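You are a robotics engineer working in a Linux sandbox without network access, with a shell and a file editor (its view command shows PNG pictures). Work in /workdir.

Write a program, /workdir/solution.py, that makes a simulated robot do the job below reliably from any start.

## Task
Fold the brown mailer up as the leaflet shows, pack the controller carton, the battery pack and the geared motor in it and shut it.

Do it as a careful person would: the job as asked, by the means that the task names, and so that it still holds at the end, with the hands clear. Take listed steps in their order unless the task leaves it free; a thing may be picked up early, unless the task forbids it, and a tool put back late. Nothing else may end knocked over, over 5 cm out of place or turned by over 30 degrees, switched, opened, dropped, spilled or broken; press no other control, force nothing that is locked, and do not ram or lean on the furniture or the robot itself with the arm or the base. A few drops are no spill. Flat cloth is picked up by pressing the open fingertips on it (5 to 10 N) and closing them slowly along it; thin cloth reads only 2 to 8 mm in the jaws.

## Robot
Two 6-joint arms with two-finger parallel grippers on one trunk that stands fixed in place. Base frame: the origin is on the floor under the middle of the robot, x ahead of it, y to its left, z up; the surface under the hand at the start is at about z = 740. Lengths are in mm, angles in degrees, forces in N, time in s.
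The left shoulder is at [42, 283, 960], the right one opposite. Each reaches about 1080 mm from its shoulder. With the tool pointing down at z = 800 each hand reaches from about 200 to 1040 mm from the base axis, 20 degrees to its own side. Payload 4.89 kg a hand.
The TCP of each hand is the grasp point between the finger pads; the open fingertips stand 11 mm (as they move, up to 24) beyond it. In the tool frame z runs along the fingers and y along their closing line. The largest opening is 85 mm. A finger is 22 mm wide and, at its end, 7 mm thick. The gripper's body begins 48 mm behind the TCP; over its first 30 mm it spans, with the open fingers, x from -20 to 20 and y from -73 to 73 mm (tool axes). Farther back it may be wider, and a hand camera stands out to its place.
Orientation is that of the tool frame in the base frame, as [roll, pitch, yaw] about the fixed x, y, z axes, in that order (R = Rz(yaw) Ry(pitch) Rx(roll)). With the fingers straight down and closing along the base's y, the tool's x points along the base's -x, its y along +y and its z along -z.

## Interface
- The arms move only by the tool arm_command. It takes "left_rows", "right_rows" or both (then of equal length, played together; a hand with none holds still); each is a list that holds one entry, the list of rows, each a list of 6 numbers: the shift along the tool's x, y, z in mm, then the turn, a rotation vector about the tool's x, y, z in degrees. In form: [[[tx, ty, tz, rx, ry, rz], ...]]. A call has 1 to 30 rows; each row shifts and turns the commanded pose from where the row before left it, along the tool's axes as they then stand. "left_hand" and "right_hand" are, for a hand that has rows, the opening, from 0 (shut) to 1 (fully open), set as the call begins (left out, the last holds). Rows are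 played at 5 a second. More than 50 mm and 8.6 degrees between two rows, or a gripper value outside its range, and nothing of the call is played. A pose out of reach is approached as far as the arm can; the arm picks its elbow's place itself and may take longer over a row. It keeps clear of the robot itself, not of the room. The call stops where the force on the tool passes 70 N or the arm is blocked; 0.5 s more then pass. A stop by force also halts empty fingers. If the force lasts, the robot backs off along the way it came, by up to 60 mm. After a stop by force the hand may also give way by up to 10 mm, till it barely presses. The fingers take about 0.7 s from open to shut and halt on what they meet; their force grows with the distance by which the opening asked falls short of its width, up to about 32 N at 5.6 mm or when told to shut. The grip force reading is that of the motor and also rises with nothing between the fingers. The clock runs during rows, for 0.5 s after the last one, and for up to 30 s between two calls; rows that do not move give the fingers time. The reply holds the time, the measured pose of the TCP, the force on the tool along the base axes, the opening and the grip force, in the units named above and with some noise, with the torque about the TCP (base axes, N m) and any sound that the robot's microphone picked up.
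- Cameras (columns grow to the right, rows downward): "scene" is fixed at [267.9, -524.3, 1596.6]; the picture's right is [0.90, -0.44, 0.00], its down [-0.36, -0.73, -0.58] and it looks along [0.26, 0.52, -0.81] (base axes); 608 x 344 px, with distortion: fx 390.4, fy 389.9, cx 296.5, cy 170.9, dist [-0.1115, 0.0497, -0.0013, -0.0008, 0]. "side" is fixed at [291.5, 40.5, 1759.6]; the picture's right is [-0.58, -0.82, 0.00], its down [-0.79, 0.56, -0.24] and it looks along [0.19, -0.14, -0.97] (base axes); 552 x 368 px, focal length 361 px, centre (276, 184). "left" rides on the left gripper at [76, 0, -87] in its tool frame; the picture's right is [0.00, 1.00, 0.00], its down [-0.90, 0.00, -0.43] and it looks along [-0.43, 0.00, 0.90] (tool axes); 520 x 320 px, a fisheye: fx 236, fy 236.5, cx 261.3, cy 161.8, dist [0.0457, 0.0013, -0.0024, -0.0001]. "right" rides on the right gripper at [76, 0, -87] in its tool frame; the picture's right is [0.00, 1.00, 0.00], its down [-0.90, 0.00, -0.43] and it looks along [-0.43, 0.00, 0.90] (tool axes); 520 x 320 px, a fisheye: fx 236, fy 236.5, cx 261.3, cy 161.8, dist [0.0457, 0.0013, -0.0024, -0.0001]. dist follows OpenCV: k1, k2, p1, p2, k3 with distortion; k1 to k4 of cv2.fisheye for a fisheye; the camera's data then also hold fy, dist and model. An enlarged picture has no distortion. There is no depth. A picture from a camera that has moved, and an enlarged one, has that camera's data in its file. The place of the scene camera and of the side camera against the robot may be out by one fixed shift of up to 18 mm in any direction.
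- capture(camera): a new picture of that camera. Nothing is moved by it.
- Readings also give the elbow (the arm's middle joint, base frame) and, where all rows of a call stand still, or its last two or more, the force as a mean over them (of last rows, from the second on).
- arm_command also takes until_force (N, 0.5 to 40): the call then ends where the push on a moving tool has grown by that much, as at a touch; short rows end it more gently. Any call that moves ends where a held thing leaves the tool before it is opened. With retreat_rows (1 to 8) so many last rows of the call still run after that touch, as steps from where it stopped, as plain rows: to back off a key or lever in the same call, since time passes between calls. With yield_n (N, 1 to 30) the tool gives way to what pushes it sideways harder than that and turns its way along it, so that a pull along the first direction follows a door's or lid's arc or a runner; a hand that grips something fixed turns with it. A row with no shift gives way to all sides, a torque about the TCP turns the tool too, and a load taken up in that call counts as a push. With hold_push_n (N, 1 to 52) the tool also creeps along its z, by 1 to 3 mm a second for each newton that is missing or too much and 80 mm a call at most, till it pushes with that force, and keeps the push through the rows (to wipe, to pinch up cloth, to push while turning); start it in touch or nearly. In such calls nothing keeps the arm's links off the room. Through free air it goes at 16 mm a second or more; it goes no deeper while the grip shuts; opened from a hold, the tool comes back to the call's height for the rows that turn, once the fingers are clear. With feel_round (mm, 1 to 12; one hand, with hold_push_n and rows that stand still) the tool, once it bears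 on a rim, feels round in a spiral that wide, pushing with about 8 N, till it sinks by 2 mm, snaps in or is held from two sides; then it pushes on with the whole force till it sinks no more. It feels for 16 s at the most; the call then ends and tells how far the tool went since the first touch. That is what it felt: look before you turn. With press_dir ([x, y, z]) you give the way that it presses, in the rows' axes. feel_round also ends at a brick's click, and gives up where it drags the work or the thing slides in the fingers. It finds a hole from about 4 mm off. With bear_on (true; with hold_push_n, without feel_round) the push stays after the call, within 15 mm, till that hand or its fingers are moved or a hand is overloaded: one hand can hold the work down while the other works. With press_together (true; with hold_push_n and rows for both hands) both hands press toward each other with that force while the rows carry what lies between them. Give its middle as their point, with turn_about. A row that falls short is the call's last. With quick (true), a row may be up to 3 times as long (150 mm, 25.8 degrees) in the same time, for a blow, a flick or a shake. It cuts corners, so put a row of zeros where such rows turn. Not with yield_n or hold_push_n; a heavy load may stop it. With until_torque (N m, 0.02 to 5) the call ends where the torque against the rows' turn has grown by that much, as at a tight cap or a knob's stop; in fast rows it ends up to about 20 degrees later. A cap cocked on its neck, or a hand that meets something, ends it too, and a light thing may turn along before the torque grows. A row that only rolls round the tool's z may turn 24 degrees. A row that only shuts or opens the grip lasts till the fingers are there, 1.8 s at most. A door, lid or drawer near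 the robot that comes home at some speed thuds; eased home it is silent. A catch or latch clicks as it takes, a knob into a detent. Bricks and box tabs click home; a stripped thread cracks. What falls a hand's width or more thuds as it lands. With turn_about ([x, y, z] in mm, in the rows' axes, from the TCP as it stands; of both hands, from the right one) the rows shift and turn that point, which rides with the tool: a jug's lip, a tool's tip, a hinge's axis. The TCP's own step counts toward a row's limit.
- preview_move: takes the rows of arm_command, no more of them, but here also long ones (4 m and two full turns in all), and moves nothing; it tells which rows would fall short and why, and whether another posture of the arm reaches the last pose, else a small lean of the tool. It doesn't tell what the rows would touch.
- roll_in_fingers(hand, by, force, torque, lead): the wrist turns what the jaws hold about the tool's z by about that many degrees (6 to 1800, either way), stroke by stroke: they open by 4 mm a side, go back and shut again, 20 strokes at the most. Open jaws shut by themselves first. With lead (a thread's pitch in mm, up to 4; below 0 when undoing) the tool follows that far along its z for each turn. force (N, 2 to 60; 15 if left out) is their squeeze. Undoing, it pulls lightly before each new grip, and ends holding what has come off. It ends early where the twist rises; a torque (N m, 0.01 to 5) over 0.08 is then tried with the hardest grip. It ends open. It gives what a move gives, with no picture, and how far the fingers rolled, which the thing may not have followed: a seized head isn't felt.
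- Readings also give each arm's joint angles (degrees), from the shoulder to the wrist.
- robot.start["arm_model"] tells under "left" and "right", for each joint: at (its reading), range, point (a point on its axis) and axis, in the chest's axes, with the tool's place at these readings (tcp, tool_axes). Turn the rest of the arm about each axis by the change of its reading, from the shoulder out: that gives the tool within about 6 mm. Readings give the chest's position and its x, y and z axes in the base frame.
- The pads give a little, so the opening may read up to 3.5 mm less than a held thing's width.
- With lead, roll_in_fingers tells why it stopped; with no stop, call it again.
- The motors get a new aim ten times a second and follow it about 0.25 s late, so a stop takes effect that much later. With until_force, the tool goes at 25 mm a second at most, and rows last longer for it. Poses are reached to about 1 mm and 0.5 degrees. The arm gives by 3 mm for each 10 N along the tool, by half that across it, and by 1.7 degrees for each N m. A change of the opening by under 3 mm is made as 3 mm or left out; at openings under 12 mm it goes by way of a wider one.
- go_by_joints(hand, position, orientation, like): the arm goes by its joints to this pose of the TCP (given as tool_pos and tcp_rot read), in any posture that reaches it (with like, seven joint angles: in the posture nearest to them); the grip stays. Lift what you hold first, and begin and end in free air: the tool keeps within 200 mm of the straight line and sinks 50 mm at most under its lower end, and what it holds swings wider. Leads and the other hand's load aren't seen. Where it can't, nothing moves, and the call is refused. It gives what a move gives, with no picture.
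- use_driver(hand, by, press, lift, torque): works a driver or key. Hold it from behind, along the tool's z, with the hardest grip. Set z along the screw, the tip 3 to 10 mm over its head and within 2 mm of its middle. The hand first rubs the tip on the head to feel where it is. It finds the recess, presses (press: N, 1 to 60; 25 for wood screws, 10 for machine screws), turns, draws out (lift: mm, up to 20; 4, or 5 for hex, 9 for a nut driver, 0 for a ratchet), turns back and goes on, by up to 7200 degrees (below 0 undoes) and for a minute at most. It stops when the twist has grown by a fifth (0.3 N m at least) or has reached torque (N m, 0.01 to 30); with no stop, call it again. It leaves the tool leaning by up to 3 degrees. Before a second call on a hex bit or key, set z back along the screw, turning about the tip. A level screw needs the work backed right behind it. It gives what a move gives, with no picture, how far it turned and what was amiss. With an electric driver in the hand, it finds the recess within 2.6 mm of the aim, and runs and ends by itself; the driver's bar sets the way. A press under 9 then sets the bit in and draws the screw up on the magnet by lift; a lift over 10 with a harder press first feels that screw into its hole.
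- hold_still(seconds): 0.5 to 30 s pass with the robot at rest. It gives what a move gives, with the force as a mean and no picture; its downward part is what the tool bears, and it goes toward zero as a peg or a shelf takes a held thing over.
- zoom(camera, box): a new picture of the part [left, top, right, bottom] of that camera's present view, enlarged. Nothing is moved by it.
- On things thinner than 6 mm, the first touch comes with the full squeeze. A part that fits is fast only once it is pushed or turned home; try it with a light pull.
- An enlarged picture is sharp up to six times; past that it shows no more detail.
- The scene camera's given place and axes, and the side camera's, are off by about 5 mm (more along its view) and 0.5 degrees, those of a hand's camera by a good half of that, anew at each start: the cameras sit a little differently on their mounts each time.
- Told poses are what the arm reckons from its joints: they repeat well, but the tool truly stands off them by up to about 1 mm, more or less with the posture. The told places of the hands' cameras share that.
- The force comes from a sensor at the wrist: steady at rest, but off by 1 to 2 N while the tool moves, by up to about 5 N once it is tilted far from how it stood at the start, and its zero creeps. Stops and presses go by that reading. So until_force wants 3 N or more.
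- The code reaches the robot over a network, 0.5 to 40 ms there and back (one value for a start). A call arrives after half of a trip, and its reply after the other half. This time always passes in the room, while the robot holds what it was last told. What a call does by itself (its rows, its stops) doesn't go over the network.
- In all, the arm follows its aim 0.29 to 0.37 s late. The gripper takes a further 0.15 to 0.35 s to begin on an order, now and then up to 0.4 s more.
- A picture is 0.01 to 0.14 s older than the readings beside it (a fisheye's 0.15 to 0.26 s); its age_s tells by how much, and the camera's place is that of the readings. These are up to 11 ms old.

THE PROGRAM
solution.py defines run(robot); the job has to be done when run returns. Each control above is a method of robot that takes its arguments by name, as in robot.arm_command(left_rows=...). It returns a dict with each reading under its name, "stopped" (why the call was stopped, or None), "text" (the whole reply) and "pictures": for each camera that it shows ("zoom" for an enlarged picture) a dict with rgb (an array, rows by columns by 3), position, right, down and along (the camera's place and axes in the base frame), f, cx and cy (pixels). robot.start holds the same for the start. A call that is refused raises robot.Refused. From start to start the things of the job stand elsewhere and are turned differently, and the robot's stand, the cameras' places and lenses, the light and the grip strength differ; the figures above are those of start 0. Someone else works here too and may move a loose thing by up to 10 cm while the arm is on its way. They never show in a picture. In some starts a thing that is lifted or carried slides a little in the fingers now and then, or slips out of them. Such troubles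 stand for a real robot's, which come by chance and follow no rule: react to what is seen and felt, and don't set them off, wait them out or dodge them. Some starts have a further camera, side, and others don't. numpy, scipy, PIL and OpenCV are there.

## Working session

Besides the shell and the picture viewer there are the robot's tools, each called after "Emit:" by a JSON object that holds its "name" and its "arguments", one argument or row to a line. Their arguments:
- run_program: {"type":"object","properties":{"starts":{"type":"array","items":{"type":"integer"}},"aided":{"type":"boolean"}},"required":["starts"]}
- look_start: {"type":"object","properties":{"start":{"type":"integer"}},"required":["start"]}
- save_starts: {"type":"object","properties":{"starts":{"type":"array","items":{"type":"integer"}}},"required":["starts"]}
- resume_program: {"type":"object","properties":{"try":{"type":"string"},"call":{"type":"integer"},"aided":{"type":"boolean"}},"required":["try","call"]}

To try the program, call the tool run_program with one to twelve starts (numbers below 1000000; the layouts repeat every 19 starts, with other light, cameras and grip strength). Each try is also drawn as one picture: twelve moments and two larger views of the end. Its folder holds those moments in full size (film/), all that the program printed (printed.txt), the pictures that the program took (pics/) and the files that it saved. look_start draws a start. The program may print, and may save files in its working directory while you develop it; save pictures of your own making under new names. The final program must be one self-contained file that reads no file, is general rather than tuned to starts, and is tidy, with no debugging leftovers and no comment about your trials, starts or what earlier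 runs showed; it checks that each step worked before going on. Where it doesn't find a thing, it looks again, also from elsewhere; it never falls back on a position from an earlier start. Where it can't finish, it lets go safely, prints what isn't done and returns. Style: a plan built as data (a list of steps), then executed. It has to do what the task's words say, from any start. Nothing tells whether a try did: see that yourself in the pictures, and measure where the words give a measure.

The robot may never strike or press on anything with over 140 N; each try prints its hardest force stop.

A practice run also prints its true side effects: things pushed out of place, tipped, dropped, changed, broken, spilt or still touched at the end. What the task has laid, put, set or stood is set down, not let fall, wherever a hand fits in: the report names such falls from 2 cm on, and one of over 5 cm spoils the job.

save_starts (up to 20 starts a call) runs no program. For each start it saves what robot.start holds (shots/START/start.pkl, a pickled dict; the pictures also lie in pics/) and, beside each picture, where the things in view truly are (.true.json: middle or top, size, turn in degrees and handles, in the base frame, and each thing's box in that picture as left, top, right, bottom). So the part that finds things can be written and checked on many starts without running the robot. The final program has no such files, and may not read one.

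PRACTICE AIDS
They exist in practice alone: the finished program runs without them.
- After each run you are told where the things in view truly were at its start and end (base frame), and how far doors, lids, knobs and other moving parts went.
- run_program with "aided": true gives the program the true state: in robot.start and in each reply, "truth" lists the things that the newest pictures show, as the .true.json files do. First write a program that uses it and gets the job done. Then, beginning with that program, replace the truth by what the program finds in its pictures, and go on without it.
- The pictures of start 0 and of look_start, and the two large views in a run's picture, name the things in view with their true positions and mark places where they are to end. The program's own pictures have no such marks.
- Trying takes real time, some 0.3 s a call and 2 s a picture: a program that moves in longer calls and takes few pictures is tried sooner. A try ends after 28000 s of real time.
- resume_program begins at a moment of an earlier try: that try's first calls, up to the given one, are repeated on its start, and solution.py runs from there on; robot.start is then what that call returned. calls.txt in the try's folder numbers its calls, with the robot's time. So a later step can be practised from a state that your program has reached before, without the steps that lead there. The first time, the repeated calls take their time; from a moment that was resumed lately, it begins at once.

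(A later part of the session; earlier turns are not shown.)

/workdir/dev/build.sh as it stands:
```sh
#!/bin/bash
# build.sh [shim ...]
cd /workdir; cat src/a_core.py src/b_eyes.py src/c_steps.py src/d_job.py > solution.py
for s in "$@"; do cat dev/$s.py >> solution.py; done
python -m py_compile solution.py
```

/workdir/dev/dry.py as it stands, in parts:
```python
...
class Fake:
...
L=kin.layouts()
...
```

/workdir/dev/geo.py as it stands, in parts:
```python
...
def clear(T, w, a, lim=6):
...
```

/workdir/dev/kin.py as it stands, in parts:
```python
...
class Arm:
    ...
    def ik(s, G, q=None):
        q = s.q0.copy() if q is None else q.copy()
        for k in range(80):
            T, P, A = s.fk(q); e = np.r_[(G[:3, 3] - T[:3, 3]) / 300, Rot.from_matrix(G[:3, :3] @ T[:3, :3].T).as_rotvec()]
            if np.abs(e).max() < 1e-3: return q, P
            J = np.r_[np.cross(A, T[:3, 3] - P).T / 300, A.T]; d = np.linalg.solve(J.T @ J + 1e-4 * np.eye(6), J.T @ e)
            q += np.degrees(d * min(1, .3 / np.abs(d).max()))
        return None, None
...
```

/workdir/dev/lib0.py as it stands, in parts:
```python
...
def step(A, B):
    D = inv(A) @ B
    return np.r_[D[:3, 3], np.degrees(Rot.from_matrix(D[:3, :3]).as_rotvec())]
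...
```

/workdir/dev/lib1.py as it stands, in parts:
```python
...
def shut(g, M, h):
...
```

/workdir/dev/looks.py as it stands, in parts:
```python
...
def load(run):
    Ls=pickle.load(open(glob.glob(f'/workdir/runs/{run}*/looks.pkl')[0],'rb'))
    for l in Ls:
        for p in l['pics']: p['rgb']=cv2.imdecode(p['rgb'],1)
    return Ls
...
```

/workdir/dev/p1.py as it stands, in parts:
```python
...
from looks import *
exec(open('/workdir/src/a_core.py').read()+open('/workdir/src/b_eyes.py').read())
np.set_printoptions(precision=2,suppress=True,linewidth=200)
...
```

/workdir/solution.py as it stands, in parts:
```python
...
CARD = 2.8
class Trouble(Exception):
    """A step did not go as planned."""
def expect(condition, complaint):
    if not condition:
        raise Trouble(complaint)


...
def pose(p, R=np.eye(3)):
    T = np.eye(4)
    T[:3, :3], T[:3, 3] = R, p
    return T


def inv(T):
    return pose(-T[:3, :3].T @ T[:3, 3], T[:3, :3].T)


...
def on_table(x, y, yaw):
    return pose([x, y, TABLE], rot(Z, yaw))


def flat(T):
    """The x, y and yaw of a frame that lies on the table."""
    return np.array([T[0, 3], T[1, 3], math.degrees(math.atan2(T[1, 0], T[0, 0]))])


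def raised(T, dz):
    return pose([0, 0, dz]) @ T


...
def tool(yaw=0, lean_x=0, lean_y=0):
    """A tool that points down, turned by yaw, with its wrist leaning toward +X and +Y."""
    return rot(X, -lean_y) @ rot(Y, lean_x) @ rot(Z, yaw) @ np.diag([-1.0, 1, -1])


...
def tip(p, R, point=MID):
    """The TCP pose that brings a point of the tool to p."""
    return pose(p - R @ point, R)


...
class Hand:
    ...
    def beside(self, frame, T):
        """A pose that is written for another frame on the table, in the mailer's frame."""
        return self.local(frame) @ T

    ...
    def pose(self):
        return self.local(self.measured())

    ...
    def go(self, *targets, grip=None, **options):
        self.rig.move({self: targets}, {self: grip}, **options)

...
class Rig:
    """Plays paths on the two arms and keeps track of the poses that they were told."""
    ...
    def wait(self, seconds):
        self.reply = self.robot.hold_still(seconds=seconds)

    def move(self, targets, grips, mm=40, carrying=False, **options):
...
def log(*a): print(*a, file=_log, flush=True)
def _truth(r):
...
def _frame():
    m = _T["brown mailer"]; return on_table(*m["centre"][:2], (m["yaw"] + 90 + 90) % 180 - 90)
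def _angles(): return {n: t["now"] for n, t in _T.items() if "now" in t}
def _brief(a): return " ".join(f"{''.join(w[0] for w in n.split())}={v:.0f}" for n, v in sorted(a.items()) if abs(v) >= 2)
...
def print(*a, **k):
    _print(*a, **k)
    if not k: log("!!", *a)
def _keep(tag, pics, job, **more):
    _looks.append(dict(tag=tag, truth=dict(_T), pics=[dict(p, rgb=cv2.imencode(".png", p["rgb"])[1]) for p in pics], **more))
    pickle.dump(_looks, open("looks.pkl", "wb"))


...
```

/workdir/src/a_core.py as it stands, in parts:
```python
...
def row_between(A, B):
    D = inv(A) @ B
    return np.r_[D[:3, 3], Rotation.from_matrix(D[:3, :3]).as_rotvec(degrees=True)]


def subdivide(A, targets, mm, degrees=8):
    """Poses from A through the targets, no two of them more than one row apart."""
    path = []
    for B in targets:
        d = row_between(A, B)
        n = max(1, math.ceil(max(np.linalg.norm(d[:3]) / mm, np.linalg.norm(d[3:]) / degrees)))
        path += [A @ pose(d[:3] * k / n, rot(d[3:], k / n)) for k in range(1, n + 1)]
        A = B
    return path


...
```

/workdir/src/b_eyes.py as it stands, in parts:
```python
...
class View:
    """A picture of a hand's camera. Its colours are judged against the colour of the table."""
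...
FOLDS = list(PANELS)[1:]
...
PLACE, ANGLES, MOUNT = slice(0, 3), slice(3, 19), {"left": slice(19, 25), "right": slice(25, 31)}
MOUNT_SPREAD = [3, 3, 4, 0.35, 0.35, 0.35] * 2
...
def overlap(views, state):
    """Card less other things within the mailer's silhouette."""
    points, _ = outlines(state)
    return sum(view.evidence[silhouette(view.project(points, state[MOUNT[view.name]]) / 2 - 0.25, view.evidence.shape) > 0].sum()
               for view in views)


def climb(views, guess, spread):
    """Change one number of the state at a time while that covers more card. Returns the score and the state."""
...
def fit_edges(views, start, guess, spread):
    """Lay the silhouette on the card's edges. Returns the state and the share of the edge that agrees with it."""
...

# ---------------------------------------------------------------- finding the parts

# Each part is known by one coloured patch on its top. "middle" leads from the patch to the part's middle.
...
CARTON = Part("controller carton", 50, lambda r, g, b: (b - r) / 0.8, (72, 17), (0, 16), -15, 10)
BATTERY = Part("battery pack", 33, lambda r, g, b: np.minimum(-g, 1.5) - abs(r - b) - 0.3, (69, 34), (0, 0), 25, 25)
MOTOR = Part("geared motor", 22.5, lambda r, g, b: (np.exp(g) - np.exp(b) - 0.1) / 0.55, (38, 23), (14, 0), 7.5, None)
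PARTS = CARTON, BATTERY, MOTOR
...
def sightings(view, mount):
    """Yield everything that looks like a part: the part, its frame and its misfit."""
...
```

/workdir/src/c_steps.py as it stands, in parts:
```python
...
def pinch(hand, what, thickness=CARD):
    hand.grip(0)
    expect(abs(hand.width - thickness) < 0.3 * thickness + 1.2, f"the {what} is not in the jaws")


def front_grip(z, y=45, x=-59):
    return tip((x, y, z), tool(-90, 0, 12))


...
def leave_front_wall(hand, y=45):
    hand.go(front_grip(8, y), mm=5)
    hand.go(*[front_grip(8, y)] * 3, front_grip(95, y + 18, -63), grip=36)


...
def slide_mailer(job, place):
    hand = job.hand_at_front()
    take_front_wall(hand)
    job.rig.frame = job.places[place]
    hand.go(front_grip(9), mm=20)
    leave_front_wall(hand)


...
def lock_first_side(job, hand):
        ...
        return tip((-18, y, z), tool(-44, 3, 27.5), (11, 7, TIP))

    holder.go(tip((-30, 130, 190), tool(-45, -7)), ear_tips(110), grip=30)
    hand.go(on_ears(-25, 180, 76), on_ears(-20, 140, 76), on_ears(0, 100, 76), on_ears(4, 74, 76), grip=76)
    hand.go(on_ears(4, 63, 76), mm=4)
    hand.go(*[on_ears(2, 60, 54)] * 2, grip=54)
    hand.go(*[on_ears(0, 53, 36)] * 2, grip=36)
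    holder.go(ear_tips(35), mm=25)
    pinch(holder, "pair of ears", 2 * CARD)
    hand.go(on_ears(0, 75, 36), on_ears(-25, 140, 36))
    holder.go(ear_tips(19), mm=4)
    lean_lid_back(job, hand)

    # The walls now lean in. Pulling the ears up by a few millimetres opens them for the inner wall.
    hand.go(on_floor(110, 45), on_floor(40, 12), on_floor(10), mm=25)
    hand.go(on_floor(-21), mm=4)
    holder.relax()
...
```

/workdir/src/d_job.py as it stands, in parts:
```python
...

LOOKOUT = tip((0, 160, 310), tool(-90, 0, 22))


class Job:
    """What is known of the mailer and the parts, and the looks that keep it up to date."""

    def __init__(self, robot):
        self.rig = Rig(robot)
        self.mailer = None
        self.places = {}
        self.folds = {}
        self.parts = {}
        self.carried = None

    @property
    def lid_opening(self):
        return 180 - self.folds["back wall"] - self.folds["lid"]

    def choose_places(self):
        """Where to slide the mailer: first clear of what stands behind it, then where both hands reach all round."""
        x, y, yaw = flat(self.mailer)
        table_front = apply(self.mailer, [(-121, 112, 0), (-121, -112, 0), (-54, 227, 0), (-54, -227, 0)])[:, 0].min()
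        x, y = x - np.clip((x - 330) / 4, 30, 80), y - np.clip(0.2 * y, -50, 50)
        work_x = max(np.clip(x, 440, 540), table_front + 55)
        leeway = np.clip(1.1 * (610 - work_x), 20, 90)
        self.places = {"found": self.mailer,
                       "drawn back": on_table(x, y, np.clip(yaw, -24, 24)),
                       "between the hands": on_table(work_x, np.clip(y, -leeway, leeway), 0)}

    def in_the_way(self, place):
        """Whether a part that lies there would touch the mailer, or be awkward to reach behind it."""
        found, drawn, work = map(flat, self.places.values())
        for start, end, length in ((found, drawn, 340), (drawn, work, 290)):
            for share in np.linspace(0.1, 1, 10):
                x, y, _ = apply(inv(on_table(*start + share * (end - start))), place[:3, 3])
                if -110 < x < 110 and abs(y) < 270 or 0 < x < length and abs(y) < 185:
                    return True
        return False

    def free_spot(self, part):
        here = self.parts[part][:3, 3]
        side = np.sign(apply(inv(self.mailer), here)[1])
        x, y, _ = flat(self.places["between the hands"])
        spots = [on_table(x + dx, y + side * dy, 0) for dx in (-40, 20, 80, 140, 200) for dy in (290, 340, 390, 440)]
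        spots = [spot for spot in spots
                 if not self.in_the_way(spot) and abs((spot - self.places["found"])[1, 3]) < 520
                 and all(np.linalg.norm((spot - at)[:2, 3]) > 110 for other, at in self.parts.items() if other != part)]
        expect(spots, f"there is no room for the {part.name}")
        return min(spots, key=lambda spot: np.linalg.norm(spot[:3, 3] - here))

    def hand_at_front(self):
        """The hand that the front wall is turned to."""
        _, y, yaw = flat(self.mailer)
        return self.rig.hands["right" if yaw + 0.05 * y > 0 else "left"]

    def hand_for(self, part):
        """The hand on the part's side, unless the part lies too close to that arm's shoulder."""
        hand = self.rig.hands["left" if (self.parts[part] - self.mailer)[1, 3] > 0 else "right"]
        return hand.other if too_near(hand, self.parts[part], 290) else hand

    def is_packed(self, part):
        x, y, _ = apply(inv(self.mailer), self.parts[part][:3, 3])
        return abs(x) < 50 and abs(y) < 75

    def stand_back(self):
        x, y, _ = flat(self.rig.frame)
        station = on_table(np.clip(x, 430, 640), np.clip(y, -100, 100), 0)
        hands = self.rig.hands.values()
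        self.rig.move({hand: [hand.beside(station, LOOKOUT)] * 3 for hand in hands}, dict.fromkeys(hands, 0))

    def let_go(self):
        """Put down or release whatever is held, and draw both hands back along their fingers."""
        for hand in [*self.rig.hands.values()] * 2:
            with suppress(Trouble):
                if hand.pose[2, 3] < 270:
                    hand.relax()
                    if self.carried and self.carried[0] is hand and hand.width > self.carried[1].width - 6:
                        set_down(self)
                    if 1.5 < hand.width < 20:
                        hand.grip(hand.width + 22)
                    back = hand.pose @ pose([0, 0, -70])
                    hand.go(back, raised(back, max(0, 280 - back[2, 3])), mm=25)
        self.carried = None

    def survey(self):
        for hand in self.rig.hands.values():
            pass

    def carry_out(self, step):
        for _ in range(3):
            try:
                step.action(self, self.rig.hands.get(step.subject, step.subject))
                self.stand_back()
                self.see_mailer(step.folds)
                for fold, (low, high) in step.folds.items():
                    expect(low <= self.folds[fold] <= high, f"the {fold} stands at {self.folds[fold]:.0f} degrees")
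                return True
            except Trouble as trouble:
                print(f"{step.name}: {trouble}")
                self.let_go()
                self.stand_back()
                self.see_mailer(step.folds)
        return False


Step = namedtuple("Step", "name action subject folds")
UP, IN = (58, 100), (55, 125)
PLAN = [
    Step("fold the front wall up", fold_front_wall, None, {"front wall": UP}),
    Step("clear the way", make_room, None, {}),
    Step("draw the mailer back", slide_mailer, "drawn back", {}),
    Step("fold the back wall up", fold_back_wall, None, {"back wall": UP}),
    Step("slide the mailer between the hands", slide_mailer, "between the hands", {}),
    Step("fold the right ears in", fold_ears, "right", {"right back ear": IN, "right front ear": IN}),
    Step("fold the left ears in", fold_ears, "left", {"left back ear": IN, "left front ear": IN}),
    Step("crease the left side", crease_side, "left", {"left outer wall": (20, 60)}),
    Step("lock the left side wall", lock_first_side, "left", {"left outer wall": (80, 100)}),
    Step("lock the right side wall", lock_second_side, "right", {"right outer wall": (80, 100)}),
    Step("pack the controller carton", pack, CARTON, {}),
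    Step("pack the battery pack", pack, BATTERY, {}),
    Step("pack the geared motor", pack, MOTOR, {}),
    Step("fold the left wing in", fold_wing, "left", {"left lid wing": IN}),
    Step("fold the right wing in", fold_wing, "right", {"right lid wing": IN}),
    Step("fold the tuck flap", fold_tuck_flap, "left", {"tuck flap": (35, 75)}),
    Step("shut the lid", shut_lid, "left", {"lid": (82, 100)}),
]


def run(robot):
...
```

```bash
cd /workdir && python - <<'E'
s=open('src/b_eyes.py').read()
s=s.replace('''# ---------------------------------------------------------------- finding the parts
''','''def settle_on_card(views, guess, spread, mounts=(0,) * 12):
    _, start = climb(views, guess, spread)
    return fit_edges(views, start, np.r_[start[PLACE], guess[3:]], np.r_[30, 30, 15, spread, mounts])


def search_table(views, state):
    """The place on a coarse grid at which a mailer that is folded like this covers the most card."""
    places = np.mgrid[280:800:60, -360:361:60, -60:61:24].reshape(3, -1).T
    return max((np.r_[place, state[3:]] for place in places), key=lambda trial: overlap(views, trial))


# ---------------------------------------------------------------- finding the parts
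''')
open('src/b_eyes.py','w').write(s)

s=open('src/d_job.py').read()
a=s.index("LOOKOUT ="); b=s.index("    @property\n    def lid_opening")
s=s[:a]+'''LOOKOUT = tip((0, 160, 310), tool(-90, 0, 22))
ABOVE = pose([20, 165, 350], tool())
HIGH = pose([0, 190, 470], tool(0, 4))


class Job:
    """What is known of the mailer and the parts, and the looks that keep it up to date."""

    def __init__(self, robot):
        self.rig = Rig(robot)
        self.state = np.zeros(31)
        self.expected = dict.fromkeys(FOLDS, (0, 15))
        self.places = {}
        self.parts = {}
        self.carried = None

    @property
    def mailer(self):
        return on_table(*self.state[PLACE])

    @property
    def folds(self):
        return dict(zip(FOLDS, self.state[ANGLES]))

'''+s[b:]
a=s.index("    def stand_back"); b=s.index("    def let_go")
s=s[:a]+'''    @property
    def station(self):
        x, y, _ = flat(self.rig.frame)
        return on_table(np.clip(x, 430, 640), np.clip(y, -100, 100), 0)

    def stand_back(self, stance=LOOKOUT, station=None):
        hands, station = self.rig.hands.values(), self.station if station is None else station
        self.rig.move({hand: [hand.beside(station, stance)] * 3 for hand in hands}, dict.fromkeys(hands, 0))

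    def look(self, *hands):
        self.rig.wait(0.5)
        names = [hand.name for hand in hands] or self.rig.hands
        return [View(name, self.rig.robot.capture(camera=name)["pictures"][name]) for name in names]

    def look_from(self, stance, station=None):
        self.stand_back(stance, station)
        return self.look()

    def survey(self):
        """Find the flat blank, and learn from it how the two cameras sit on their mounts."""
        for x in (430, 620, 520, 430):
            views = self.look_from(HIGH, on_table(x, 0, 0))
            self.state, agreement = settle_on_card(views, search_table(views, self.state), np.zeros(16), MOUNT_SPREAD)
            if agreement > 0.6:
                self.rig.frame = self.mailer
                views += self.look_from(ABOVE) + self.look_from(LOOKOUT)
                guess = np.r_[self.state[PLACE], np.zeros(28)]
                self.state, agreement = fit_edges(views, self.state, guess, np.r_[30, 30, 15, np.zeros(16), MOUNT_SPREAD])
                if agreement > 0.85:
                    self.rig.frame = self.mailer
                    self.choose_places()
                    return self.find_parts(PARTS, views[:2])
            self.state[:] = 0
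        raise Trouble("the flat mailer is not to be found")

    def see_mailer(self, wanted):
        """Find the mailer with the wanted folds made, half made or not made."""
        before, _ = np.array([self.expected[fold] for fold in FOLDS]).T
        after, slack = np.array([wanted.get(fold, self.expected[fold]) for fold in FOLDS]).T
        for attempt, shift in enumerate(((0, 0, 0), (0, 0, 0), (-40, 0, 50), (0, 0, 0))):
            station = self.station
            views, fits = self.look_from(pose(shift) @ LOOKOUT), []
            for share in (1, 0.5, 0) if wanted else (1,):
                guess = np.r_[flat(self.rig.frame), before + share * (after - before), self.state[19:]]
                spread = np.where((share < 1) & (abs(after - before) > 5), 10, slack / 3 + 3 * (attempt > 1))
                state, agreement = settle_on_card(views, search_table(views, guess) if attempt % 2 else guess, spread)
                fits.append((overlap(views, state) + 30 * (share == 1), agreement, state))
            _, agreement, state = max(fits, key=lambda fit: fit[0])
            if agreement > 0.7:
                self.state = state
                self.rig.frame = self.mailer
                return
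        raise Trouble("the mailer is not to be made out")

    def spot(self, parts, views):
        """Note where these parts are in the pictures. Returns those that are not in them."""
        seen = [sighting for view in views for sighting in sightings(view, self.state[MOUNT[view.name]])]
        for part in parts:
            mine = [(misfit, frame) for which, frame, misfit in seen if which is part]
            if mine:
                self.parts[part] = min(mine, key=lambda sighting: sighting[0])[1]
        return [part for part in parts if all(which is not part for which, _, _ in seen)]

    def find_parts(self, parts, views=()):
        x, y, _ = flat(self.station)
        missing = self.spot(parts, views)
        for dx, dy in ((50, 0), (-20, 110), (-20, -110), (130, 0)):
            if missing:
                missing = self.spot(missing, self.look_from(HIGH, on_table(x + dx, y / 2 + dy, 0)))
        self.stand_back()
        expect(not missing, "not to be found: " + ", ".join(part.name for part in missing))

    def see_part(self, part, hand):
        """A close look by a hand that is above the part. If it has gone, look for it all over the table."""
        if self.spot([part], self.look(hand)):
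            hand.go(raised(hand.pose, 135))
            self.find_parts([part])
            raise Trouble(f"the {part.name} was not below the hand")
        return self.parts[part]

'''+s[b:]
a=s.index("    def survey(self):\n        for hand in")
s=s[:a]+'''    def carry_out(self, step):
        for _ in range(4):
            complaints = []
            try:
                step.action(self, self.rig.hands.get(step.subject, step.subject))
            except (Trouble, self.rig.robot.Refused) as trouble:
                print(f"{step.name}: {trouble}")
                complaints = [] if step.folds else [trouble]
                self.let_go()
            self.see_mailer(step.folds)
            for fold, (angle, slack) in step.folds.items():
                if abs(self.folds[fold] - angle) > slack + 3:
                    complaints.append(fold)
                    print(f"{step.name}: the {fold} stands at {self.folds[fold]:.0f} degrees")
            if not complaints:
                return self.expected.update(step.folds)
        raise Trouble("four attempts have failed")


def ears(side, slack):
    return {f"{side} front ear": (87, slack), f"{side} back ear": (87, slack)}


def locked(side, walls, slack):
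    return {f"{side} outer wall": (89.5, 3), f"{side} wall top": (92.5, 3), f"{side} inner wall": (86.5, 3),
            "front wall": (walls, slack), "back wall": (walls, slack), **ears(side, 3)}


# Each step names the folds that it leaves behind: their angle, and by how much they may be off.
Step = namedtuple("Step", "name action subject folds")
PLAN = [
    Step("fold the front wall up", fold_front_wall, None, {"front wall": (79, 18)}),
    Step("clear the way", make_room, None, {}),
    Step("draw the mailer back", slide_mailer, "drawn back", {}),
    Step("fold the back wall up", fold_back_wall, None, {"back wall": (73, 15), "lid": (12, 24)}),
    Step("slide the mailer between the hands", slide_mailer, "between the hands", {}),
    Step("fold the right ears in", fold_ears, "right", ears("right", 27)),
    Step("fold the left ears in", fold_ears, "left", ears("left", 27)),
    Step("crease the left side", crease_side, "left", {"left outer wall": (42, 15)}),
    Step("lock the left side wall", lock_first_side, "left", {**locked("left", 87, 6), "lid": (-28, 30)}),
    Step("lock the right side wall", lock_second_side, "right", locked("right", 89, 3)),
    Step("pack the controller carton", pack, CARTON, {}),
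    Step("pack the battery pack", pack, BATTERY, {}),
    Step("pack the geared motor", pack, MOTOR, {}),
    Step("fold the left wing in", fold_wing, "left", {"left lid wing": (88, 21), "lid": (-17, 30)}),
    Step("fold the right wing in", fold_wing, "right", {"right lid wing": (88, 21)}),
    Step("fold the tuck flap", fold_tuck_flap, "left", {"tuck flap": (51, 18)}),
    Step("shut the lid", shut_lid, "left", {"lid": (91, 6), "tuck flap": (88, 15), "back wall": (91, 3)}),
]


def run(robot):
    job, remaining = Job(robot), list(PLAN)
    try:
        job.survey()
        while remaining:
            job.carry_out(remaining[0])
            remaining.pop(0)
        print("The mailer is packed and shut.")
    except (Trouble, robot.Refused) as trouble:
        job.let_go()
        print(f"Stopped: {trouble}. Not done: {', '.join(step.name for step in remaining)}.")
'''
s=s.replace("            with suppress(Trouble):","            with suppress(Trouble, self.rig.robot.Refused):")
open('src/d_job.py','w').write(s)
s=open('src/c_steps.py').read()
s=s.replace('pinch(holder, "pair of ears", 2 * CARD)','pinch(holder, "pair of ears", 1.5 * CARD)')
s=s.replace('''    hand.go(front_grip(9), mm=20)
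    leave_front_wall(hand)
''','''    hand.go(front_grip(9), mm=20)
    leave_front_wall(hand)
''')
open('src/c_steps.py','w').write(s)
E
cat > dev/shim_eyes.py <<'E'


# ======================= dev: log what the eyes see
import time as _t
_look = Job.look
def _lk(self, *hands):
    cap = self.rig.robot.capture; pics = []
    class R:
        def capture(s, camera):
            r = cap(camera=camera); _truth(r); pics.append(dict(r["pictures"][camera], name=camera)); return r
        def __getattr__(s, k): return getattr(real, k)
    real = self.rig.robot; self.rig.robot = R()
    try: v = _look(self, *hands)
    finally: self.rig.robot = real
    f = sys._getframe(1)
    while f.f_code.co_name == "look_from": f = f.f_back
    _keep(f.f_code.co_name, pics, self, state=self.state.copy(), expected=dict(self.expected), wanted=f.f_locals.get("wanted"), frame=self.rig.frame); return v
Job.look = _lk
def _after(name):
    real = getattr(Job, name)
    def f(self, *a):
        out = real(self, *a); o = f"   seen {flat(self.mailer)} {_brief(self.folds)}"
        if "brown mailer" in _T:
            A = _angles(); o += f" ERR {flat(inv(_frame()) @ self.mailer)} " + _brief({n: v - A[n] for n, v in self.folds.items() if n in A and abs(v - A[n]) > 4})
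        log(o, *([self.state[19:], {p.name[0]: flat(F) for p, F in self.parts.items()}] if name == "survey" else [])); return out
    setattr(Job, name, f)
_after("see_mailer"); _after("survey")
_see_part = Job.see_part
def _sp(self, part, hand):
    F = _see_part(self, part, hand); t = _T.get(part.name)
    log("   part", part.name, flat(inv(self.mailer) @ F), *(["ERR", flat(inv(on_table(*t["centre"][:2], (t["yaw"] + 90) % 180 - 90)) @ F), t["centre"][2], t["tilt"]] if t else [])); return F
Job.see_part = _sp
E
dev/build.sh shim_log shim_eyes; sed -n '/^    def let_go/,/^    def carry_out/p' solution.py | head -20
```

```text
    def let_go(self):
        """Put down or release whatever is held, and draw both hands back along their fingers."""
        for hand in [*self.rig.hands.values()] * 2:
            with suppress(Trouble, self.rig.robot.Refused):
                if hand.pose[2, 3] < 270:
                    hand.relax()
                    if self.carried and self.carried[0] is hand and hand.width > self.carried[1].width - 6:
                        set_down(self)
                    if 1.5 < hand.width < 20:
                        hand.grip(hand.width + 22)
                    back = hand.pose @ pose([0, 0, -70])
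                    hand.go(back, raised(back, max(0, 280 - back[2, 3])), mm=25)
        self.carried = None

    def carry_out(self, step):
```

Emit:
{"name": "run_program", "arguments": {
  "starts": [23,35],
  "aided": true
}}

```text
start 23: the program ran to its end; ended at 66 s after 41 calls; force stops 0; side effects: none; picture: runs/060_start23/film.png
truly, at the start (base frame, mm): brown mailer middle [507.0, -258.0, 741.0], turned -47.0 degrees; controller carton middle [551.0, -496.0, 749.0], turned 153.0 degrees; brown mailer inside top [510.0, -255.0, 743.0], turned -47.0 degrees; battery pack middle [558.0, 174.0, 749.0], turned 162.0 degrees; geared motor middle [470.0, 61.0, 749.0], turned 29.0 degrees; brown mailer right front ear middle [520.0, -404.0, 741.0], turned to -0.0 degrees (shut 90.0, open 0.0); brown mailer right wall top middle [617.0, -376.0, 741.0], turned to 0.0 degrees (shut 90.0, open 0.0); brown mailer right inner wall middle [641.0, -402.0, 741.0], turned to 0.0 degrees (shut 90.0, open 0.0); brown mailer right outer wall middle [592.0, -350.0, 741.0], turned to -0.0 degrees (shut 90.0, open 0.0); brown mailer front wall middle [440.0, -319.0, 741.0], turned to 0.0 degrees (shut 90.0, open 0.0); brown mailer left lid wing middle [568.0, -56.0, 741.0], turned to 0.0 degrees (shut 90.0, open 0.0); brown mailer left back ear middle [494.0, -111.0, 741.0], turned to 0.0 degrees (shut 90.0, open 0.0); brown mailer tuck flap middle [703.0, -76.0, 741.0], turned to -0.0 degrees (shut 90.0, open 0.0); brown mailer lid middle [640.0, -134.0, 741.0], turned to -0.0 degrees (shut 90.0, open 0.0); brown mailer right back ear middle [652.0, -282.0, 741.0], turned to 0.0 degrees (shut 90.0, open 0.0); brown mailer left front ear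 middle [362.0, -233.0, 741.0], turned to -0.0 degrees (shut 90.0, open 0.0)
truly, at the end (base frame, mm): brown mailer middle [507.0, -258.0, 741.0], turned -47.0 degrees; controller carton middle [551.0, -496.0, 749.0], turned 153.0 degrees; brown mailer inside top [510.0, -255.0, 743.0], turned -47.0 degrees; battery pack middle [558.0, 174.0, 749.0], turned 162.0 degrees; geared motor middle [470.0, 61.0, 749.0], turned 29.0 degrees; brown mailer front wall middle [440.0, -319.0, 741.0], turned to 0.0 degrees (shut 90.0, open 0.0); brown mailer back wall middle [574.0, -195.0, 741.0], turned to -0.0 degrees (shut 90.0, open 0.0); brown mailer right outer wall middle [592.0, -350.0, 741.0], turned to -0.0 degrees (shut 90.0, open 0.0); brown mailer left outer wall middle [421.0, -165.0, 741.0], turned to -0.0 degrees (shut 90.0, open 0.0); brown mailer right front ear middle [520.0, -404.0, 741.0], turned to -0.0 degrees (shut 90.0, open 0.0); brown mailer left lid wing middle [568.0, -56.0, 741.0], turned to 0.0 degrees (shut 90.0, open 0.0); brown mailer right back ear middle [652.0, -282.0, 741.0], turned to 0.0 degrees (shut 90.0, open 0.0); brown mailer left front ear middle [362.0, -233.0, 741.0], turned to -0.0 degrees (shut 90.0, open 0.0); brown mailer right wall top middle [617.0, -376.0, 741.0], turned to 0.0 degrees (shut 90.0, open 0.0); brown mailer left back ear middle [494.0, -111.0, 741.0], turned to 0.0 degrees (shut 90.0, open 0.0); brown mailer left wall top middle [397.0, -139.0, 741.0], turned to 0.0 degrees (shut 90.0, open 0.0)
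truly, parts that move: brown mailer right front ear turns from 90 (shut) to 0 (open) degrees: -0 at the start, -0 to -0 on the way, -0 at the end; brown mailer right wall top turns from 90 (shut) to 0 (open) degrees: 0 at the start, 0 to 0 on the way, 0 at the end; brown mailer right inner wall turns from 90 (shut) to 0 (open) degrees: 0 at the start, 0 to 0 on the way, 0 at the end; brown mailer right outer wall turns from 90 (shut) to 0 (open) degrees: -0 at the start, -0 to -0 on the way, -0 at the end; brown mailer front wall turns from 90 (shut) to 0 (open) degrees: 0 at the start, 0 to 0 on the way, 0 at the end; brown mailer left lid wing turns from 90 (shut) to 0 (open) degrees: 0 at the start, 0 to 0 on the way, 0 at the end; brown mailer left back ear turns from 90 (shut) to 0 (open) degrees: 0 at the start, 0 to 0 on the way, 0 at the end; brown mailer tuck flap turns from 90 (shut) to 0 (open) degrees: -0 at the start, -0 to -0 on the way, -0 at the end
fold the front wall up: a pose is out of reach
fold the front wall up: the front wall stands at 1 degrees
fold the front wall up: a pose is out of reach
fold the front wall up: the front wall stands at 1 degrees
fold the front wall up: a pose is out of reach
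fold the front wall up: the front wall stands at 0 degrees
fold the front wall up: a pose is out of reach
fold the front wall up: the front wall stands at 0 degrees
Stopped: four attempts have failed. Not done: fold the front wall up, clear the way, draw the mailer back, fold the back wall up, slide the mailer between the hands, fold the right ears in, fold the left ears in, crease the left side, lock the left side wall, lock the right side wall, pack the controller carton, pack the battery pack, pack the geared motor, fold the left wing in, fold the right wing in, fold the tuck flap, shut the lid.

start 35: the program ran to its end; ended at 61 s after 49 calls; force stops 0; side effects: none; picture: runs/060_start35/film.png
truly, at the start (base frame, mm): brown mailer middle [326.0, 4.0, 741.0], turned -79.0 degrees; controller carton middle [531.0, -316.0, 749.0], turned 46.0 degrees; brown mailer inside top [330.0, 5.0, 743.0], turned -79.0 degrees; battery pack middle [575.0, 194.0, 749.0], turned -70.0 degrees; geared motor middle [594.0, 318.0, 749.0], turned 18.0 degrees; leaflet middle [785.0, -73.0, 873.0], turned -93.0 degrees; brown mailer right lid wing middle [525.0, -66.0, 741.0], turned to 0.0 degrees (shut 90.0, open 0.0); brown mailer left lid wing middle [485.0, 143.0, 741.0], turned to 0.0 degrees (shut 90.0, open 0.0); brown mailer right back ear middle [437.0, -93.0, 741.0], turned to 0.0 degrees (shut 90.0, open 0.0); brown mailer tuck flap middle [589.0, 55.0, 741.0], turned to -0.0 degrees (shut 90.0, open 0.0); brown mailer right inner wall middle [363.0, -189.0, 741.0], turned to 0.0 degrees (shut 90.0, open 0.0); brown mailer right wall top middle [357.0, -155.0, 741.0], turned to 0.0 degrees (shut 90.0, open 0.0); brown mailer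 right outer wall middle [350.0, -120.0, 741.0], turned to -0.0 degrees (shut 90.0, open 0.0); brown mailer lid middle [504.0, 38.0, 741.0], turned to -0.0 degrees (shut 90.0, open 0.0); brown mailer left back ear middle [393.0, 135.0, 741.0], turned to 0.0 degrees (shut 90.0, open 0.0); brown mailer back wall middle [416.0, 21.0, 741.0], turned to -0.0 degrees (shut 90.0, open 0.0)
truly, at the end (base frame, mm): brown mailer middle [326.0, 4.0, 741.0], turned -79.0 degrees; controller carton middle [531.0, -316.0, 749.0], turned 46.0 degrees; brown mailer inside top [330.0, 5.0, 743.0], turned -79.0 degrees; battery pack middle [575.0, 194.0, 749.0], turned -70.0 degrees; geared motor middle [594.0, 318.0, 749.0], turned 18.0 degrees; brown mailer left back ear middle [393.0, 135.0, 741.0], turned to 0.0 degrees (shut 90.0, open 0.0); brown mailer left lid wing middle [485.0, 143.0, 741.0], turned to 0.0 degrees (shut 90.0, open 0.0); brown mailer right inner wall middle [363.0, -189.0, 741.0], turned to 0.0 degrees (shut 90.0, open 0.0); brown mailer right back ear middle [437.0, -93.0, 741.0], turned to 0.0 degrees (shut 90.0, open 0.0); brown mailer right wall top middle [357.0, -155.0, 741.0], turned to 0.0 degrees (shut 90.0, open 0.0); brown mailer right outer wall middle [350.0, -120.0, 741.0], turned to -0.0 degrees (shut 90.0, open 0.0); brown mailer left wall top middle [295.0, 163.0, 741.0], turned to 0.0 degrees (shut 90.0, open 0.0); brown mailer left outer wall middle [302.0, 128.0, 741.0], turned to -0.0 degrees (shut 90.0, open 0.0); brown mailer right lid wing middle [525.0, -66.0, 741.0], turned to 0.0 degrees (shut 90.0, open 0.0); brown mailer left inner wall middle [289.0, 198.0, 741.0], turned to 0.0 degrees (shut 90.0, open 0.0); brown mailer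 back wall middle [416.0, 21.0, 741.0], turned to -0.0 degrees (shut 90.0, open 0.0)
truly, parts that move: brown mailer right lid wing turns from 90 (shut) to 0 (open) degrees: 0 at the start, 0 to 0 on the way, 0 at the end; brown mailer left lid wing turns from 90 (shut) to 0 (open) degrees: 0 at the start, 0 to 0 on the way, 0 at the end; brown mailer right back ear turns from 90 (shut) to 0 (open) degrees: 0 at the start, 0 to 0 on the way, 0 at the end; brown mailer tuck flap turns from 90 (shut) to 0 (open) degrees: -0 at the start, -0 to -0 on the way, -0 at the end; brown mailer right inner wall turns from 90 (shut) to 0 (open) degrees: 0 at the start, 0 to 0 on the way, 0 at the end; brown mailer right wall top turns from 90 (shut) to 0 (open) degrees: 0 at the start, 0 to 0 on the way, 0 at the end; brown mailer right outer wall turns from 90 (shut) to 0 (open) degrees: -0 at the start, -0 to -0 on the way, -0 at the end; brown mailer lid turns from 90 (shut) to 0 (open) degrees: -0 at the start, -0 to -0 on the way, -0 at the end
fold the front wall up: a pose is out of reach
fold the front wall up: the front wall stands at 1 degrees
fold the front wall up: a pose is out of reach
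fold the front wall up: the front wall stands at 1 degrees
fold the front wall up: a pose is out of reach
fold the front wall up: the front wall stands at 1 degrees
fold the front wall up: a pose is out of reach
fold the front wall up: the front wall stands at 1 degrees
Stopped: four attempts have failed. Not done: fold the front wall up, clear the way, draw the mailer back, fold the back wall up, slide the mailer between the hands, fold the right ears in, fold the left ears in, crease the left side, lock the left side wall, lock the right side wall, pack the controller carton, pack the battery pack, pack the geared motor, fold the left wing in, fold the right wing in, fold the tuck flap, shut the lid.
```

```bash
cd /workdir && head -12 runs/060_start23/log.txt | cut -c1-420; head -14 runs/060_start35/log.txt | cut -c1-420; grep -A22 "== fold the front" runs/059_start35/log.txt | head -8 | cut -c1-200; cat dev/dry.py | head -70
```

```text
3 stand_back:1017 L(429,190,446) w0.0 R(428,190,446) w0.0 |  @507,-258,43 t0
7 stand_back:1017 L(235,224,326) w0.0 R(10,18,326) w0.0 | 
12 stand_back:1017 L(217,234,310) w0.0 R(-1,1,310) w0.0 | 
14 stand_back:1017 L(217,234,310) w0.0 R(-1,1,310) w0.0 | 
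   seen [ 506.9 -258.3   42.8]  ERR [-0.3 -0.2 -0.2]  [-0.2  1.7  0.5  0.2 -0.1  0.2  1.   2.2 -1.6  0.   0.2  0.1] {'c': array([ 552. , -497.2,  -26.6]), 'b': array([557.4, 173.9, -18.4]), 'g': array([469.8,  59. ,  26.6])}
== fold the front wall up
19 fold_front_wall:512 L(45,118,184) e10,96,118 w0.0 |  left hand out of reach, approached as far as the arm can: row 18 (row 18: joint 6 at its end (1 is at the shoulder); short by 14.0 mm and 8.0 degrees)
!! fold the front wall up: a pose is out of reach
20 let_go:1095 L(45,118,185) w0.0 | 
21 let_go:1101 L(44,162,261) w0.0 | 
26 stand_back:1017 L(217,234,309) w0.0 R(-1,1,310) w0.0 | 
   seen [ 506.1 -258.    42.7] lbe=-2 ERR [-0.6  0.6 -0.3] 
3 stand_back:1017 L(428,190,446) w0.0 R(429,191,446) w0.0 |  @326,4,11 t0
6 stand_back:1017 L(152,138,326) w0.0 R(90,187,326) w0.0 | 
11 stand_back:1017 L(133,137,310) w0.0 R(71,177,310) w0.0 | 
13 stand_back:1017 L(133,137,310) w0.0 R(73,177,310) w0.0 | 
   seen [325.4   4.   10.8]  ERR [-0.6  0.1 -0.2]  [-2.3  1.5  1.4  0.2 -0.1  0.4  2.5 -0.2 -1.5 -0.   0.1  0.1] {'c': array([ 530.4, -317.4,   45. ]), 'b': array([572.2, 193.1, -71.6]), 'g': array([592.3, 316.8,  18.4])}
== fold the front wall up
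17 fold_front_wall:512 L(80,121,234) e42,96,169 w0.0 |  left hand out of reach, approached as far as the arm can: row 13 (row 13: joint 6 at its end (1 is at the shoulder); short by 4.0 mm and 4.0 degrees)
!! fold the front wall up: a pose is out of reach
18 let_go:1095 L(80,121,234) w0.0 | 
18 let_go:1101 L(78,126,244) e7,-31,-50 w0.0 |  left hand out of reach, approached as far as the arm can: row 1 (row 1: joint 6 at its end (1 is at the shoulder); short by 13.0 mm and 1.0 degrees)
19 let_go:1095 L(79,126,244) w0.0 | 
20 let_go:1101 L(77,129,254) e7,-32,-49 w0.0 |  left hand out of reach, approached as far as the arm can: row 1 (row 1: joint 6 at its end (1 is at the shoulder); short by 13.0 mm and 1.0 degrees)
24 stand_back:1017 L(133,137,310) w0.0 R(73,177,310) w0.0 | 
   seen [324.9   4.3  10.8] rfe=-2 ERR [-1.   0.5 -0.2] 
== fold the front wall up
12 fold_front_wall:283 R(35,22,68) w0.0 | 
13 fold_front_wall:284 R(35,22,15) w0.0 | 
15 fold_front_wall:285 R(35,22,9) e0,0,10 F-3,-0,33 w0.0 | 
18 fold_front_wall:287 L(-131,40,170) w0.0 r(35,22,9) e0,0,10 F-3,0,33 w0.0 | 
20 lift_flap:257 L(-141,-27,71) w0.0 r(35,22,9) e0,0,10 F-3,-0,33 w0.0 | 
21 lift_flap:258 L(-141,-27,7) w0.0 r(35,22,9) e0,0,10 F-3,-0,33 w0.0 | 
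22 lift_flap:259 L(-139,-27,-0) w0.0 r(35,22,9) e0,0,10 F-3,0,33 w0.0 | 
"""Kinematic dry run of the steps."""
import sys; sys.path.insert(0,'/workdir/dev')
import kin, numpy as np
G={}
exec(''.join(open(f'/workdir/src/{n}.py').read() for n in ('a_core','b_eyes','c_steps','d_job')),G)
globals().update({k:v for k,v in G.items() if not k.startswith('__')})
G['expect']=lambda *a:None
G['side_is_seated_']=G['side_is_seated']; G['side_is_seated']=lambda h:(G['side_is_seated_'](h),True)[1]
class Fake:
    def __init__(s,start):
        s.start=dict(start); s.r=s.start; s.log=[]
        s.T={h:pose(start[h+'_tool_pos'],Rotation.from_euler('xyz',start[h+'_tcp_rot'],degrees=True).as_matrix()) for h in('left','right')}
    def arm_command(s,**o):
        r=dict(s.r,stopped=None,text='click')
        for h in('left','right'):
            for row in o.get(h+'_rows',[[]])[0]:
                s.T[h]=s.T[h]@pose(row[:3],rot(row[3:],1)); s.log.append((h,s.T[h]))
            r[h+'_tool_pos']=s.T[h][:3,3]; r[h+'_tcp_rot']=Rotation.from_matrix(s.T[h][:3,:3]).as_euler('xyz',degrees=True)
            if h+'_hand' in o: r[h+'_gripper_width']=o[h+'_hand']*85
        s.r=r; return r
    def hold_still(s,seconds): return s.r
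L=kin.layouts()
import warnings; warnings.simplefilter('ignore')
def wrist(h,T):
    """Elbow angle by closed form."""
    sg=1 if h=='left' else -1
    W=T[:3,3]-T[:3,2]*242; d=(W-[60,sg*420,960])*[1,sg,1]; z=T[:3,2]*[1,sg,1]
    r=np.hypot(*d[:2])
    if r<135: return 179,0,W
    az=np.arctan2(d[1],d[0])+np.arcsin(134/r); u=np.array([np.cos(az),np.sin(az),0]); n=np.array([-np.sin(az),np.cos(az),0])
    a=np.cross(z,n); s=np.linalg.norm(a); a/=s
    if a@u<0: a=-a
    P=d+134*n-100*a; D=np.linalg.norm(P)
    c=(D*D-425**2-392**2)/(2*425*392)
    return (np.degrees(np.arccos(c)) if abs(c)<=1 else (-(D-817) if c>1 else 179)),np.degrees(np.arcsin(min(1,s))),W
def trial(start,M,f,sub,folds,parts=None):
    rb=Fake(start); j=Job(rb); j.mailer=M; j.rig.frame=M; j.folds=folds; j.parts=parts or {}
    j.see_part=lambda p,h:j.parts[p]
    j.stand_back(); rb.log=[]
    f(j,j.rig.hands.get(sub,sub) if isinstance(sub,str) else sub); j.stand_back()
    E=np.array([wrist(h,T)[:2] for h,T in rb.log]); return E[:,0].min(),E[:,0].max(),E[:,1].min()
F0={'front wall':0,'tuck flap':0,'back wall':90,'lid':-26}
if __name__=='__main__':
    s=L[0][2]; A=kin.Arm(s,'right'); T=pose([500,-100,800],tool(20,10,-30)); print(A.ik(T)[0],wrist('right',T)[:2])
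    for i,(M,T,s) in L.items():
        print(i,flat(M).round(),*[f"{f.__name__[5:9]}-{h[0]}:{'%.0f..%.0f s%.0f'%trial(s,M,f,h,F0)}" for f in(fold_front_wall,fold_back_wall,slide_mailer) for h in('left','right')],sep='  ')
```

```bash
cd /workdir && cat dev/kin.py; cat dev/dry3.py; python - <<'E'
import pickle
s=pickle.load(open('shots/0/start.pkl','rb'))
for h in('left','right'): print([(j['at'],j['range']) for j in s['arm_model'][h]['joints']] if 'joints' in s['arm_model'][h] else s['arm_model'][h])
E
```

```text
from lib0 import *
import json, glob
def layouts():
    L = {}
    for i in range(19):
        s = pickle.load(open(f'/workdir/shots/{i}/start.pkl', 'rb')); T = {}
        for f in glob.glob(f'/workdir/shots/{i}/pics/*.true.json'):
            d = json.load(open(f)); d = d if isinstance(d, list) else d.get('things', d)
            for t in d: T[t['name']] = t
        m = T['brown mailer']; L[i] = (pose([*m['centre'][:2], 740], rot(Z, m['yaw'] + 90)), T, s)
    return L
class Arm:
    def __init__(s, start, h):
        m = start['arm_model'][h]; s.idx = [0, 1, 3, 4, 5, 6]
        s.q0 = np.array(m['at'])[s.idx]; s.ax = np.array(m['axis'])[s.idx]; s.pt = np.array(m['point'])[s.idx] + [0, 0, 960]
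        s.rng = np.array(m['range'])[s.idx]; s.T0 = pose(np.array(m['tcp']) + [0, 0, 960], Rot.from_matrix(np.array(m['tool_axes']).T).as_matrix())
    def fk(s, q):
        T = np.eye(4); P = []; A = []
        for a, p, d in zip(s.ax, s.pt, q - s.q0):
            P.append((T @ np.r_[p, 1])[:3]); A.append(T[:3, :3] @ a)
            R = rot(a, d); T = T @ pose(p - R @ p, R)
        return T @ s.T0, np.array(P), np.array(A)
    def ik(s, G, q=None):
        q = s.q0.copy() if q is None else q.copy()
        for k in range(80):
            T, P, A = s.fk(q); e = np.r_[(G[:3, 3] - T[:3, 3]) / 300, Rot.from_matrix(G[:3, :3] @ T[:3, :3].T).as_rotvec()]
            if np.abs(e).max() < 1e-3: return q, P
            J = np.r_[np.cross(A, T[:3, 3] - P).T / 300, A.T]; d = np.linalg.solve(J.T @ J + 1e-4 * np.eye(6), J.T @ e)
            q += np.degrees(d * min(1, .3 / np.abs(d).max()))
        return None, None
if __name__ == '__main__':
    for i, (M, T, s) in layouts().items():
        Mi = inv(M); f = lambda p: tuple(int(round(v)) for v in (Mi @ np.r_[p[:2], 740, 1])[:2]); yaw = math.degrees(math.atan2(M[1, 0], M[0, 0]))
        it = ' '.join(f"{n[:4]}{f(T[n]['centre'])}{(T[n]['yaw']-yaw+90)%180-90:+.0f}" for n in ('controller carton', 'battery pack', 'geared motor', 'leaflet') if n in T)
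        print(i, M[:2, 3], f'{yaw:.0f}', 'L', f([60, 420]), 'R', f([60, -420]), it, 'side' in s['pictures'])
from dry import *
for i,(M,T,s) in L.items():
    j=Job(Fake(s)); j.mailer=M; j.choose_places(); P=j.places
    def wrapf(f):
        def g(jj,sub): jj.places=P; f(jj,sub)
        return g
    o=['%.0f..%.0f'%trial(s,m,wrapf(f),a,F0)[:2] for f,m,a in((fold_front_wall,M,None),(slide_mailer,M,'drawn back'),(fold_back_wall,P['drawn back'],None),(slide_mailer,P['drawn back'],'between the hands'))]
    j.parts={p:on_table(*T[p.name]['centre'][:2],(T[p.name]['yaw']+90)%180-90) for p in PARTS}
    for p in PARTS:
        if j.in_the_way(j.parts[p]):
            try:
                sp=j.free_spot(p); o.append(f"{p.name[:4]}{flat(j.parts[p])[:2].round()}{j.hand_for(p).name[0]}->{flat(sp)[:2].round()}"); j.parts[p]=sp
            except Exception as e: o.append(p.name+' NO ROOM')
    j.mailer=W=P['between the hands']
    for p in PARTS:
        hh=j.hand_for(p); o.append('%s%s:%.0f..%.0f'%(p.name[0],hh.name[0],*trial(s,W,pack,p,F0,dict(j.parts))[:2]))
    o.append('w%.0f..%.0f'%trial(s,W,lock_first_side,'left',F0)[:2])
    print(i,flat(W)[:2].round(),*o)
{'at': [7.41, -0.02, 0.0, 107.14, 107.15, 90.02, 7.43], 'range': [[-170.0, 170.0], [-95.0, 112.0], [0.0, 0.0], [2.0, 164.0], [-66.0, 273.0], [-170.0, 170.0], [-175.0, 175.0]], 'point': [[60.0, 420.0, 0.0], [42.2, 283.2, 0.0], [42.2, 283.2, 0.0], [59.0, 413.1, 425.0], [430.5, 364.8, 309.6], [414.1, 238.8, 309.6], [513.3, 226.0, 209.6]], 'axis': [[0.0, 0.0, -1.0], [0.1289, 0.9917, 0.0], [0.0, 0.0, 0.0], [0.1289, 0.9917, 0.0], [-0.1289, -0.9917, 0.0], [0.9917, -0.1289, 0.0003], [-0.0004, -0.0003, 1.0]], 'slides': [False, False, False, False, False, False, False], 'tcp': [513.3, 226.0, 67.5], 'tool_axes': [[-1.0, -0.0004, -0.0004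], [-0.0004, 1.0, 0.0003], [0.0004, 0.0003, -1.0]]}
{'at': [-4.2, 14.42, 0.0, 85.52, 99.97, 89.99, -4.21], 'range': [[-170.0, 170.0], [-95.0, 112.0], [0.0, 0.0], [2.0, 164.0], [-66.0, 273.0], [-170.0, 170.0], [-175.0, 175.0]], 'point': [[60.0, -420.0, 0.0], [70.1, -282.4, 0.0], [70.1, -282.4, 0.0], [166.1, -420.8, 411.6], [551.2, -449.0, 343.9], [560.5, -322.4, 343.9], [660.2, -329.7, 243.9]], 'axis': [[0.0, 0.0, 1.0], [0.0732, 0.9973, 0.0], [0.0, 0.0, 0.0], [0.0732, 0.9973, 0.0], [-0.0732, -0.9973, 0.0], [-0.9973, 0.0732, -0.0004], [0.0004, 0.0001, -1.0]], 'slides': [False, False, False, False, False, False, False], 'tcp': [660.3, -329.6, 101.9], 'tool_axes': [[-1.0, -0.0002, -0.0004], [-0.0002, 1.0, 0.0001], [0.0004, 0.0001, -1.0]]}
```

```bash
cd /workdir && python - <<'E'
s=open('src/a_core.py').read()
s=s.replace('''    path = []
    for B in targets:
        d = row_between(A, B)
''','''    path, targets = [], list(targets)
    while targets:
        if abs(heading(targets[0]) - heading(A)) > 150:
            # The wrist can't turn through its back.
            targets.insert(0, pose((A + targets[0])[:3, 3] / 2, tool((heading(A) + heading(targets[0])) / 2)))
        B = targets.pop(0)
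        d = row_between(A, B)
''')
s=s.replace('''def subdivide(A''','''def heading(T):
    return math.degrees(math.atan2(-T[1, 0], -T[0, 0]))


def subdivide(A''')
open('src/a_core.py','w').write(s)
E
cat > dev/dry4.py <<'E'
"""Continuous kinematic dry run of the whole plan."""
from dry import *
kin.rot=rot
def whole(i,M,T,s,plan=PLAN):
    rb=Fake(s); j=Job(rb); j.state[:3]=flat(M); j.rig.frame=M; j.choose_places()
    j.parts={p:on_table(*T[p.name]['centre'][:2],(T[p.name]['yaw']+90)%180-90) for p in PARTS}; j.see_part=lambda p,h:j.parts[p]
    A={h:kin.Arm(s,h) for h in('left','right')}; q={h:A[h].q0.copy() for h in A}; out=[]
    def check(name):
        lo={h:np.full(6,999.) for h in A}; hi={h:np.full(6,-999.) for h in A}
        for h,P in rb.log:
            r,_=A[h].ik(P,q[h])
            if r is None: out.append(f'{name}/{h[0]}:IK'); continue
            q[h]=r; lo[h]=np.minimum(lo[h],r); hi[h]=np.maximum(hi[h],r)
        rb.log.clear()
        for h in A:
            for k in range(6):
                m=(18 if k in(4,5) else 6)
                if lo[h][k]<A[h].rng[k,0]+m: out.append(f'{name}/{h[0]}{k+1}:{lo[h][k]:.0f}')
                if hi[h][k]>A[h].rng[k,1]-m: out.append(f'{name}/{h[0]}{k+1}:{hi[h][k]:.0f}')
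    j.stand_back(HIGH,on_table(430,0,0)); j.stand_back(HIGH,on_table(620,0,0)); j.stand_back(ABOVE); j.stand_back(); check('survey')
    for n,st in enumerate(plan):
        st.action(j,j.rig.hands.get(st.subject,st.subject) if isinstance(st.subject,str) else st.subject); j.stand_back()
        j.state[:3]=flat(j.rig.frame)
        for f,(a,_) in st.folds.items(): j.state[3+FOLDS.index(f)]=a
        check(str(n))
    print(i,flat(M).round(),*sorted(set(out),key=out.index),flush=True)
if __name__=='__main__':
    for i in map(int,sys.argv[1:]): whole(i,*L[i])
E
cd dev; (python dry4.py 0 1 2 3 4 5 6 7 8 9 > /tmp/a.txt 2>&1 & python dry4.py 10 11 12 13 14 15 16 17 18 > /tmp/b.txt 2>&1; wait); cat /tmp/a.txt /tmp/b.txt
```

```text
0 [381. -74.   0.]
1 [333.  34.  20.]
2 [572. -88.  15.]
3 [387.  27.  12.]
4 [ 507. -258.   43.] 0/l6:178
5 [405.  19. -32.]
6 [403. -55.  16.]
7 [402. -89. -13.]
8 [682.  34.  16.] 13/r:IK
9 [ 445. -110.  -25.]
10 [399. 136. -15.]
11 [424.  11. -23.]
12 [ 373. -113.  -24.]
13 [378. -56.  21.]
14 [481.  49. -36.]
15 [401. -99.   2.]
16 [326.   4.  11.]
17 [360.  31. -18.]
18 [385.  22.  -6.]
```

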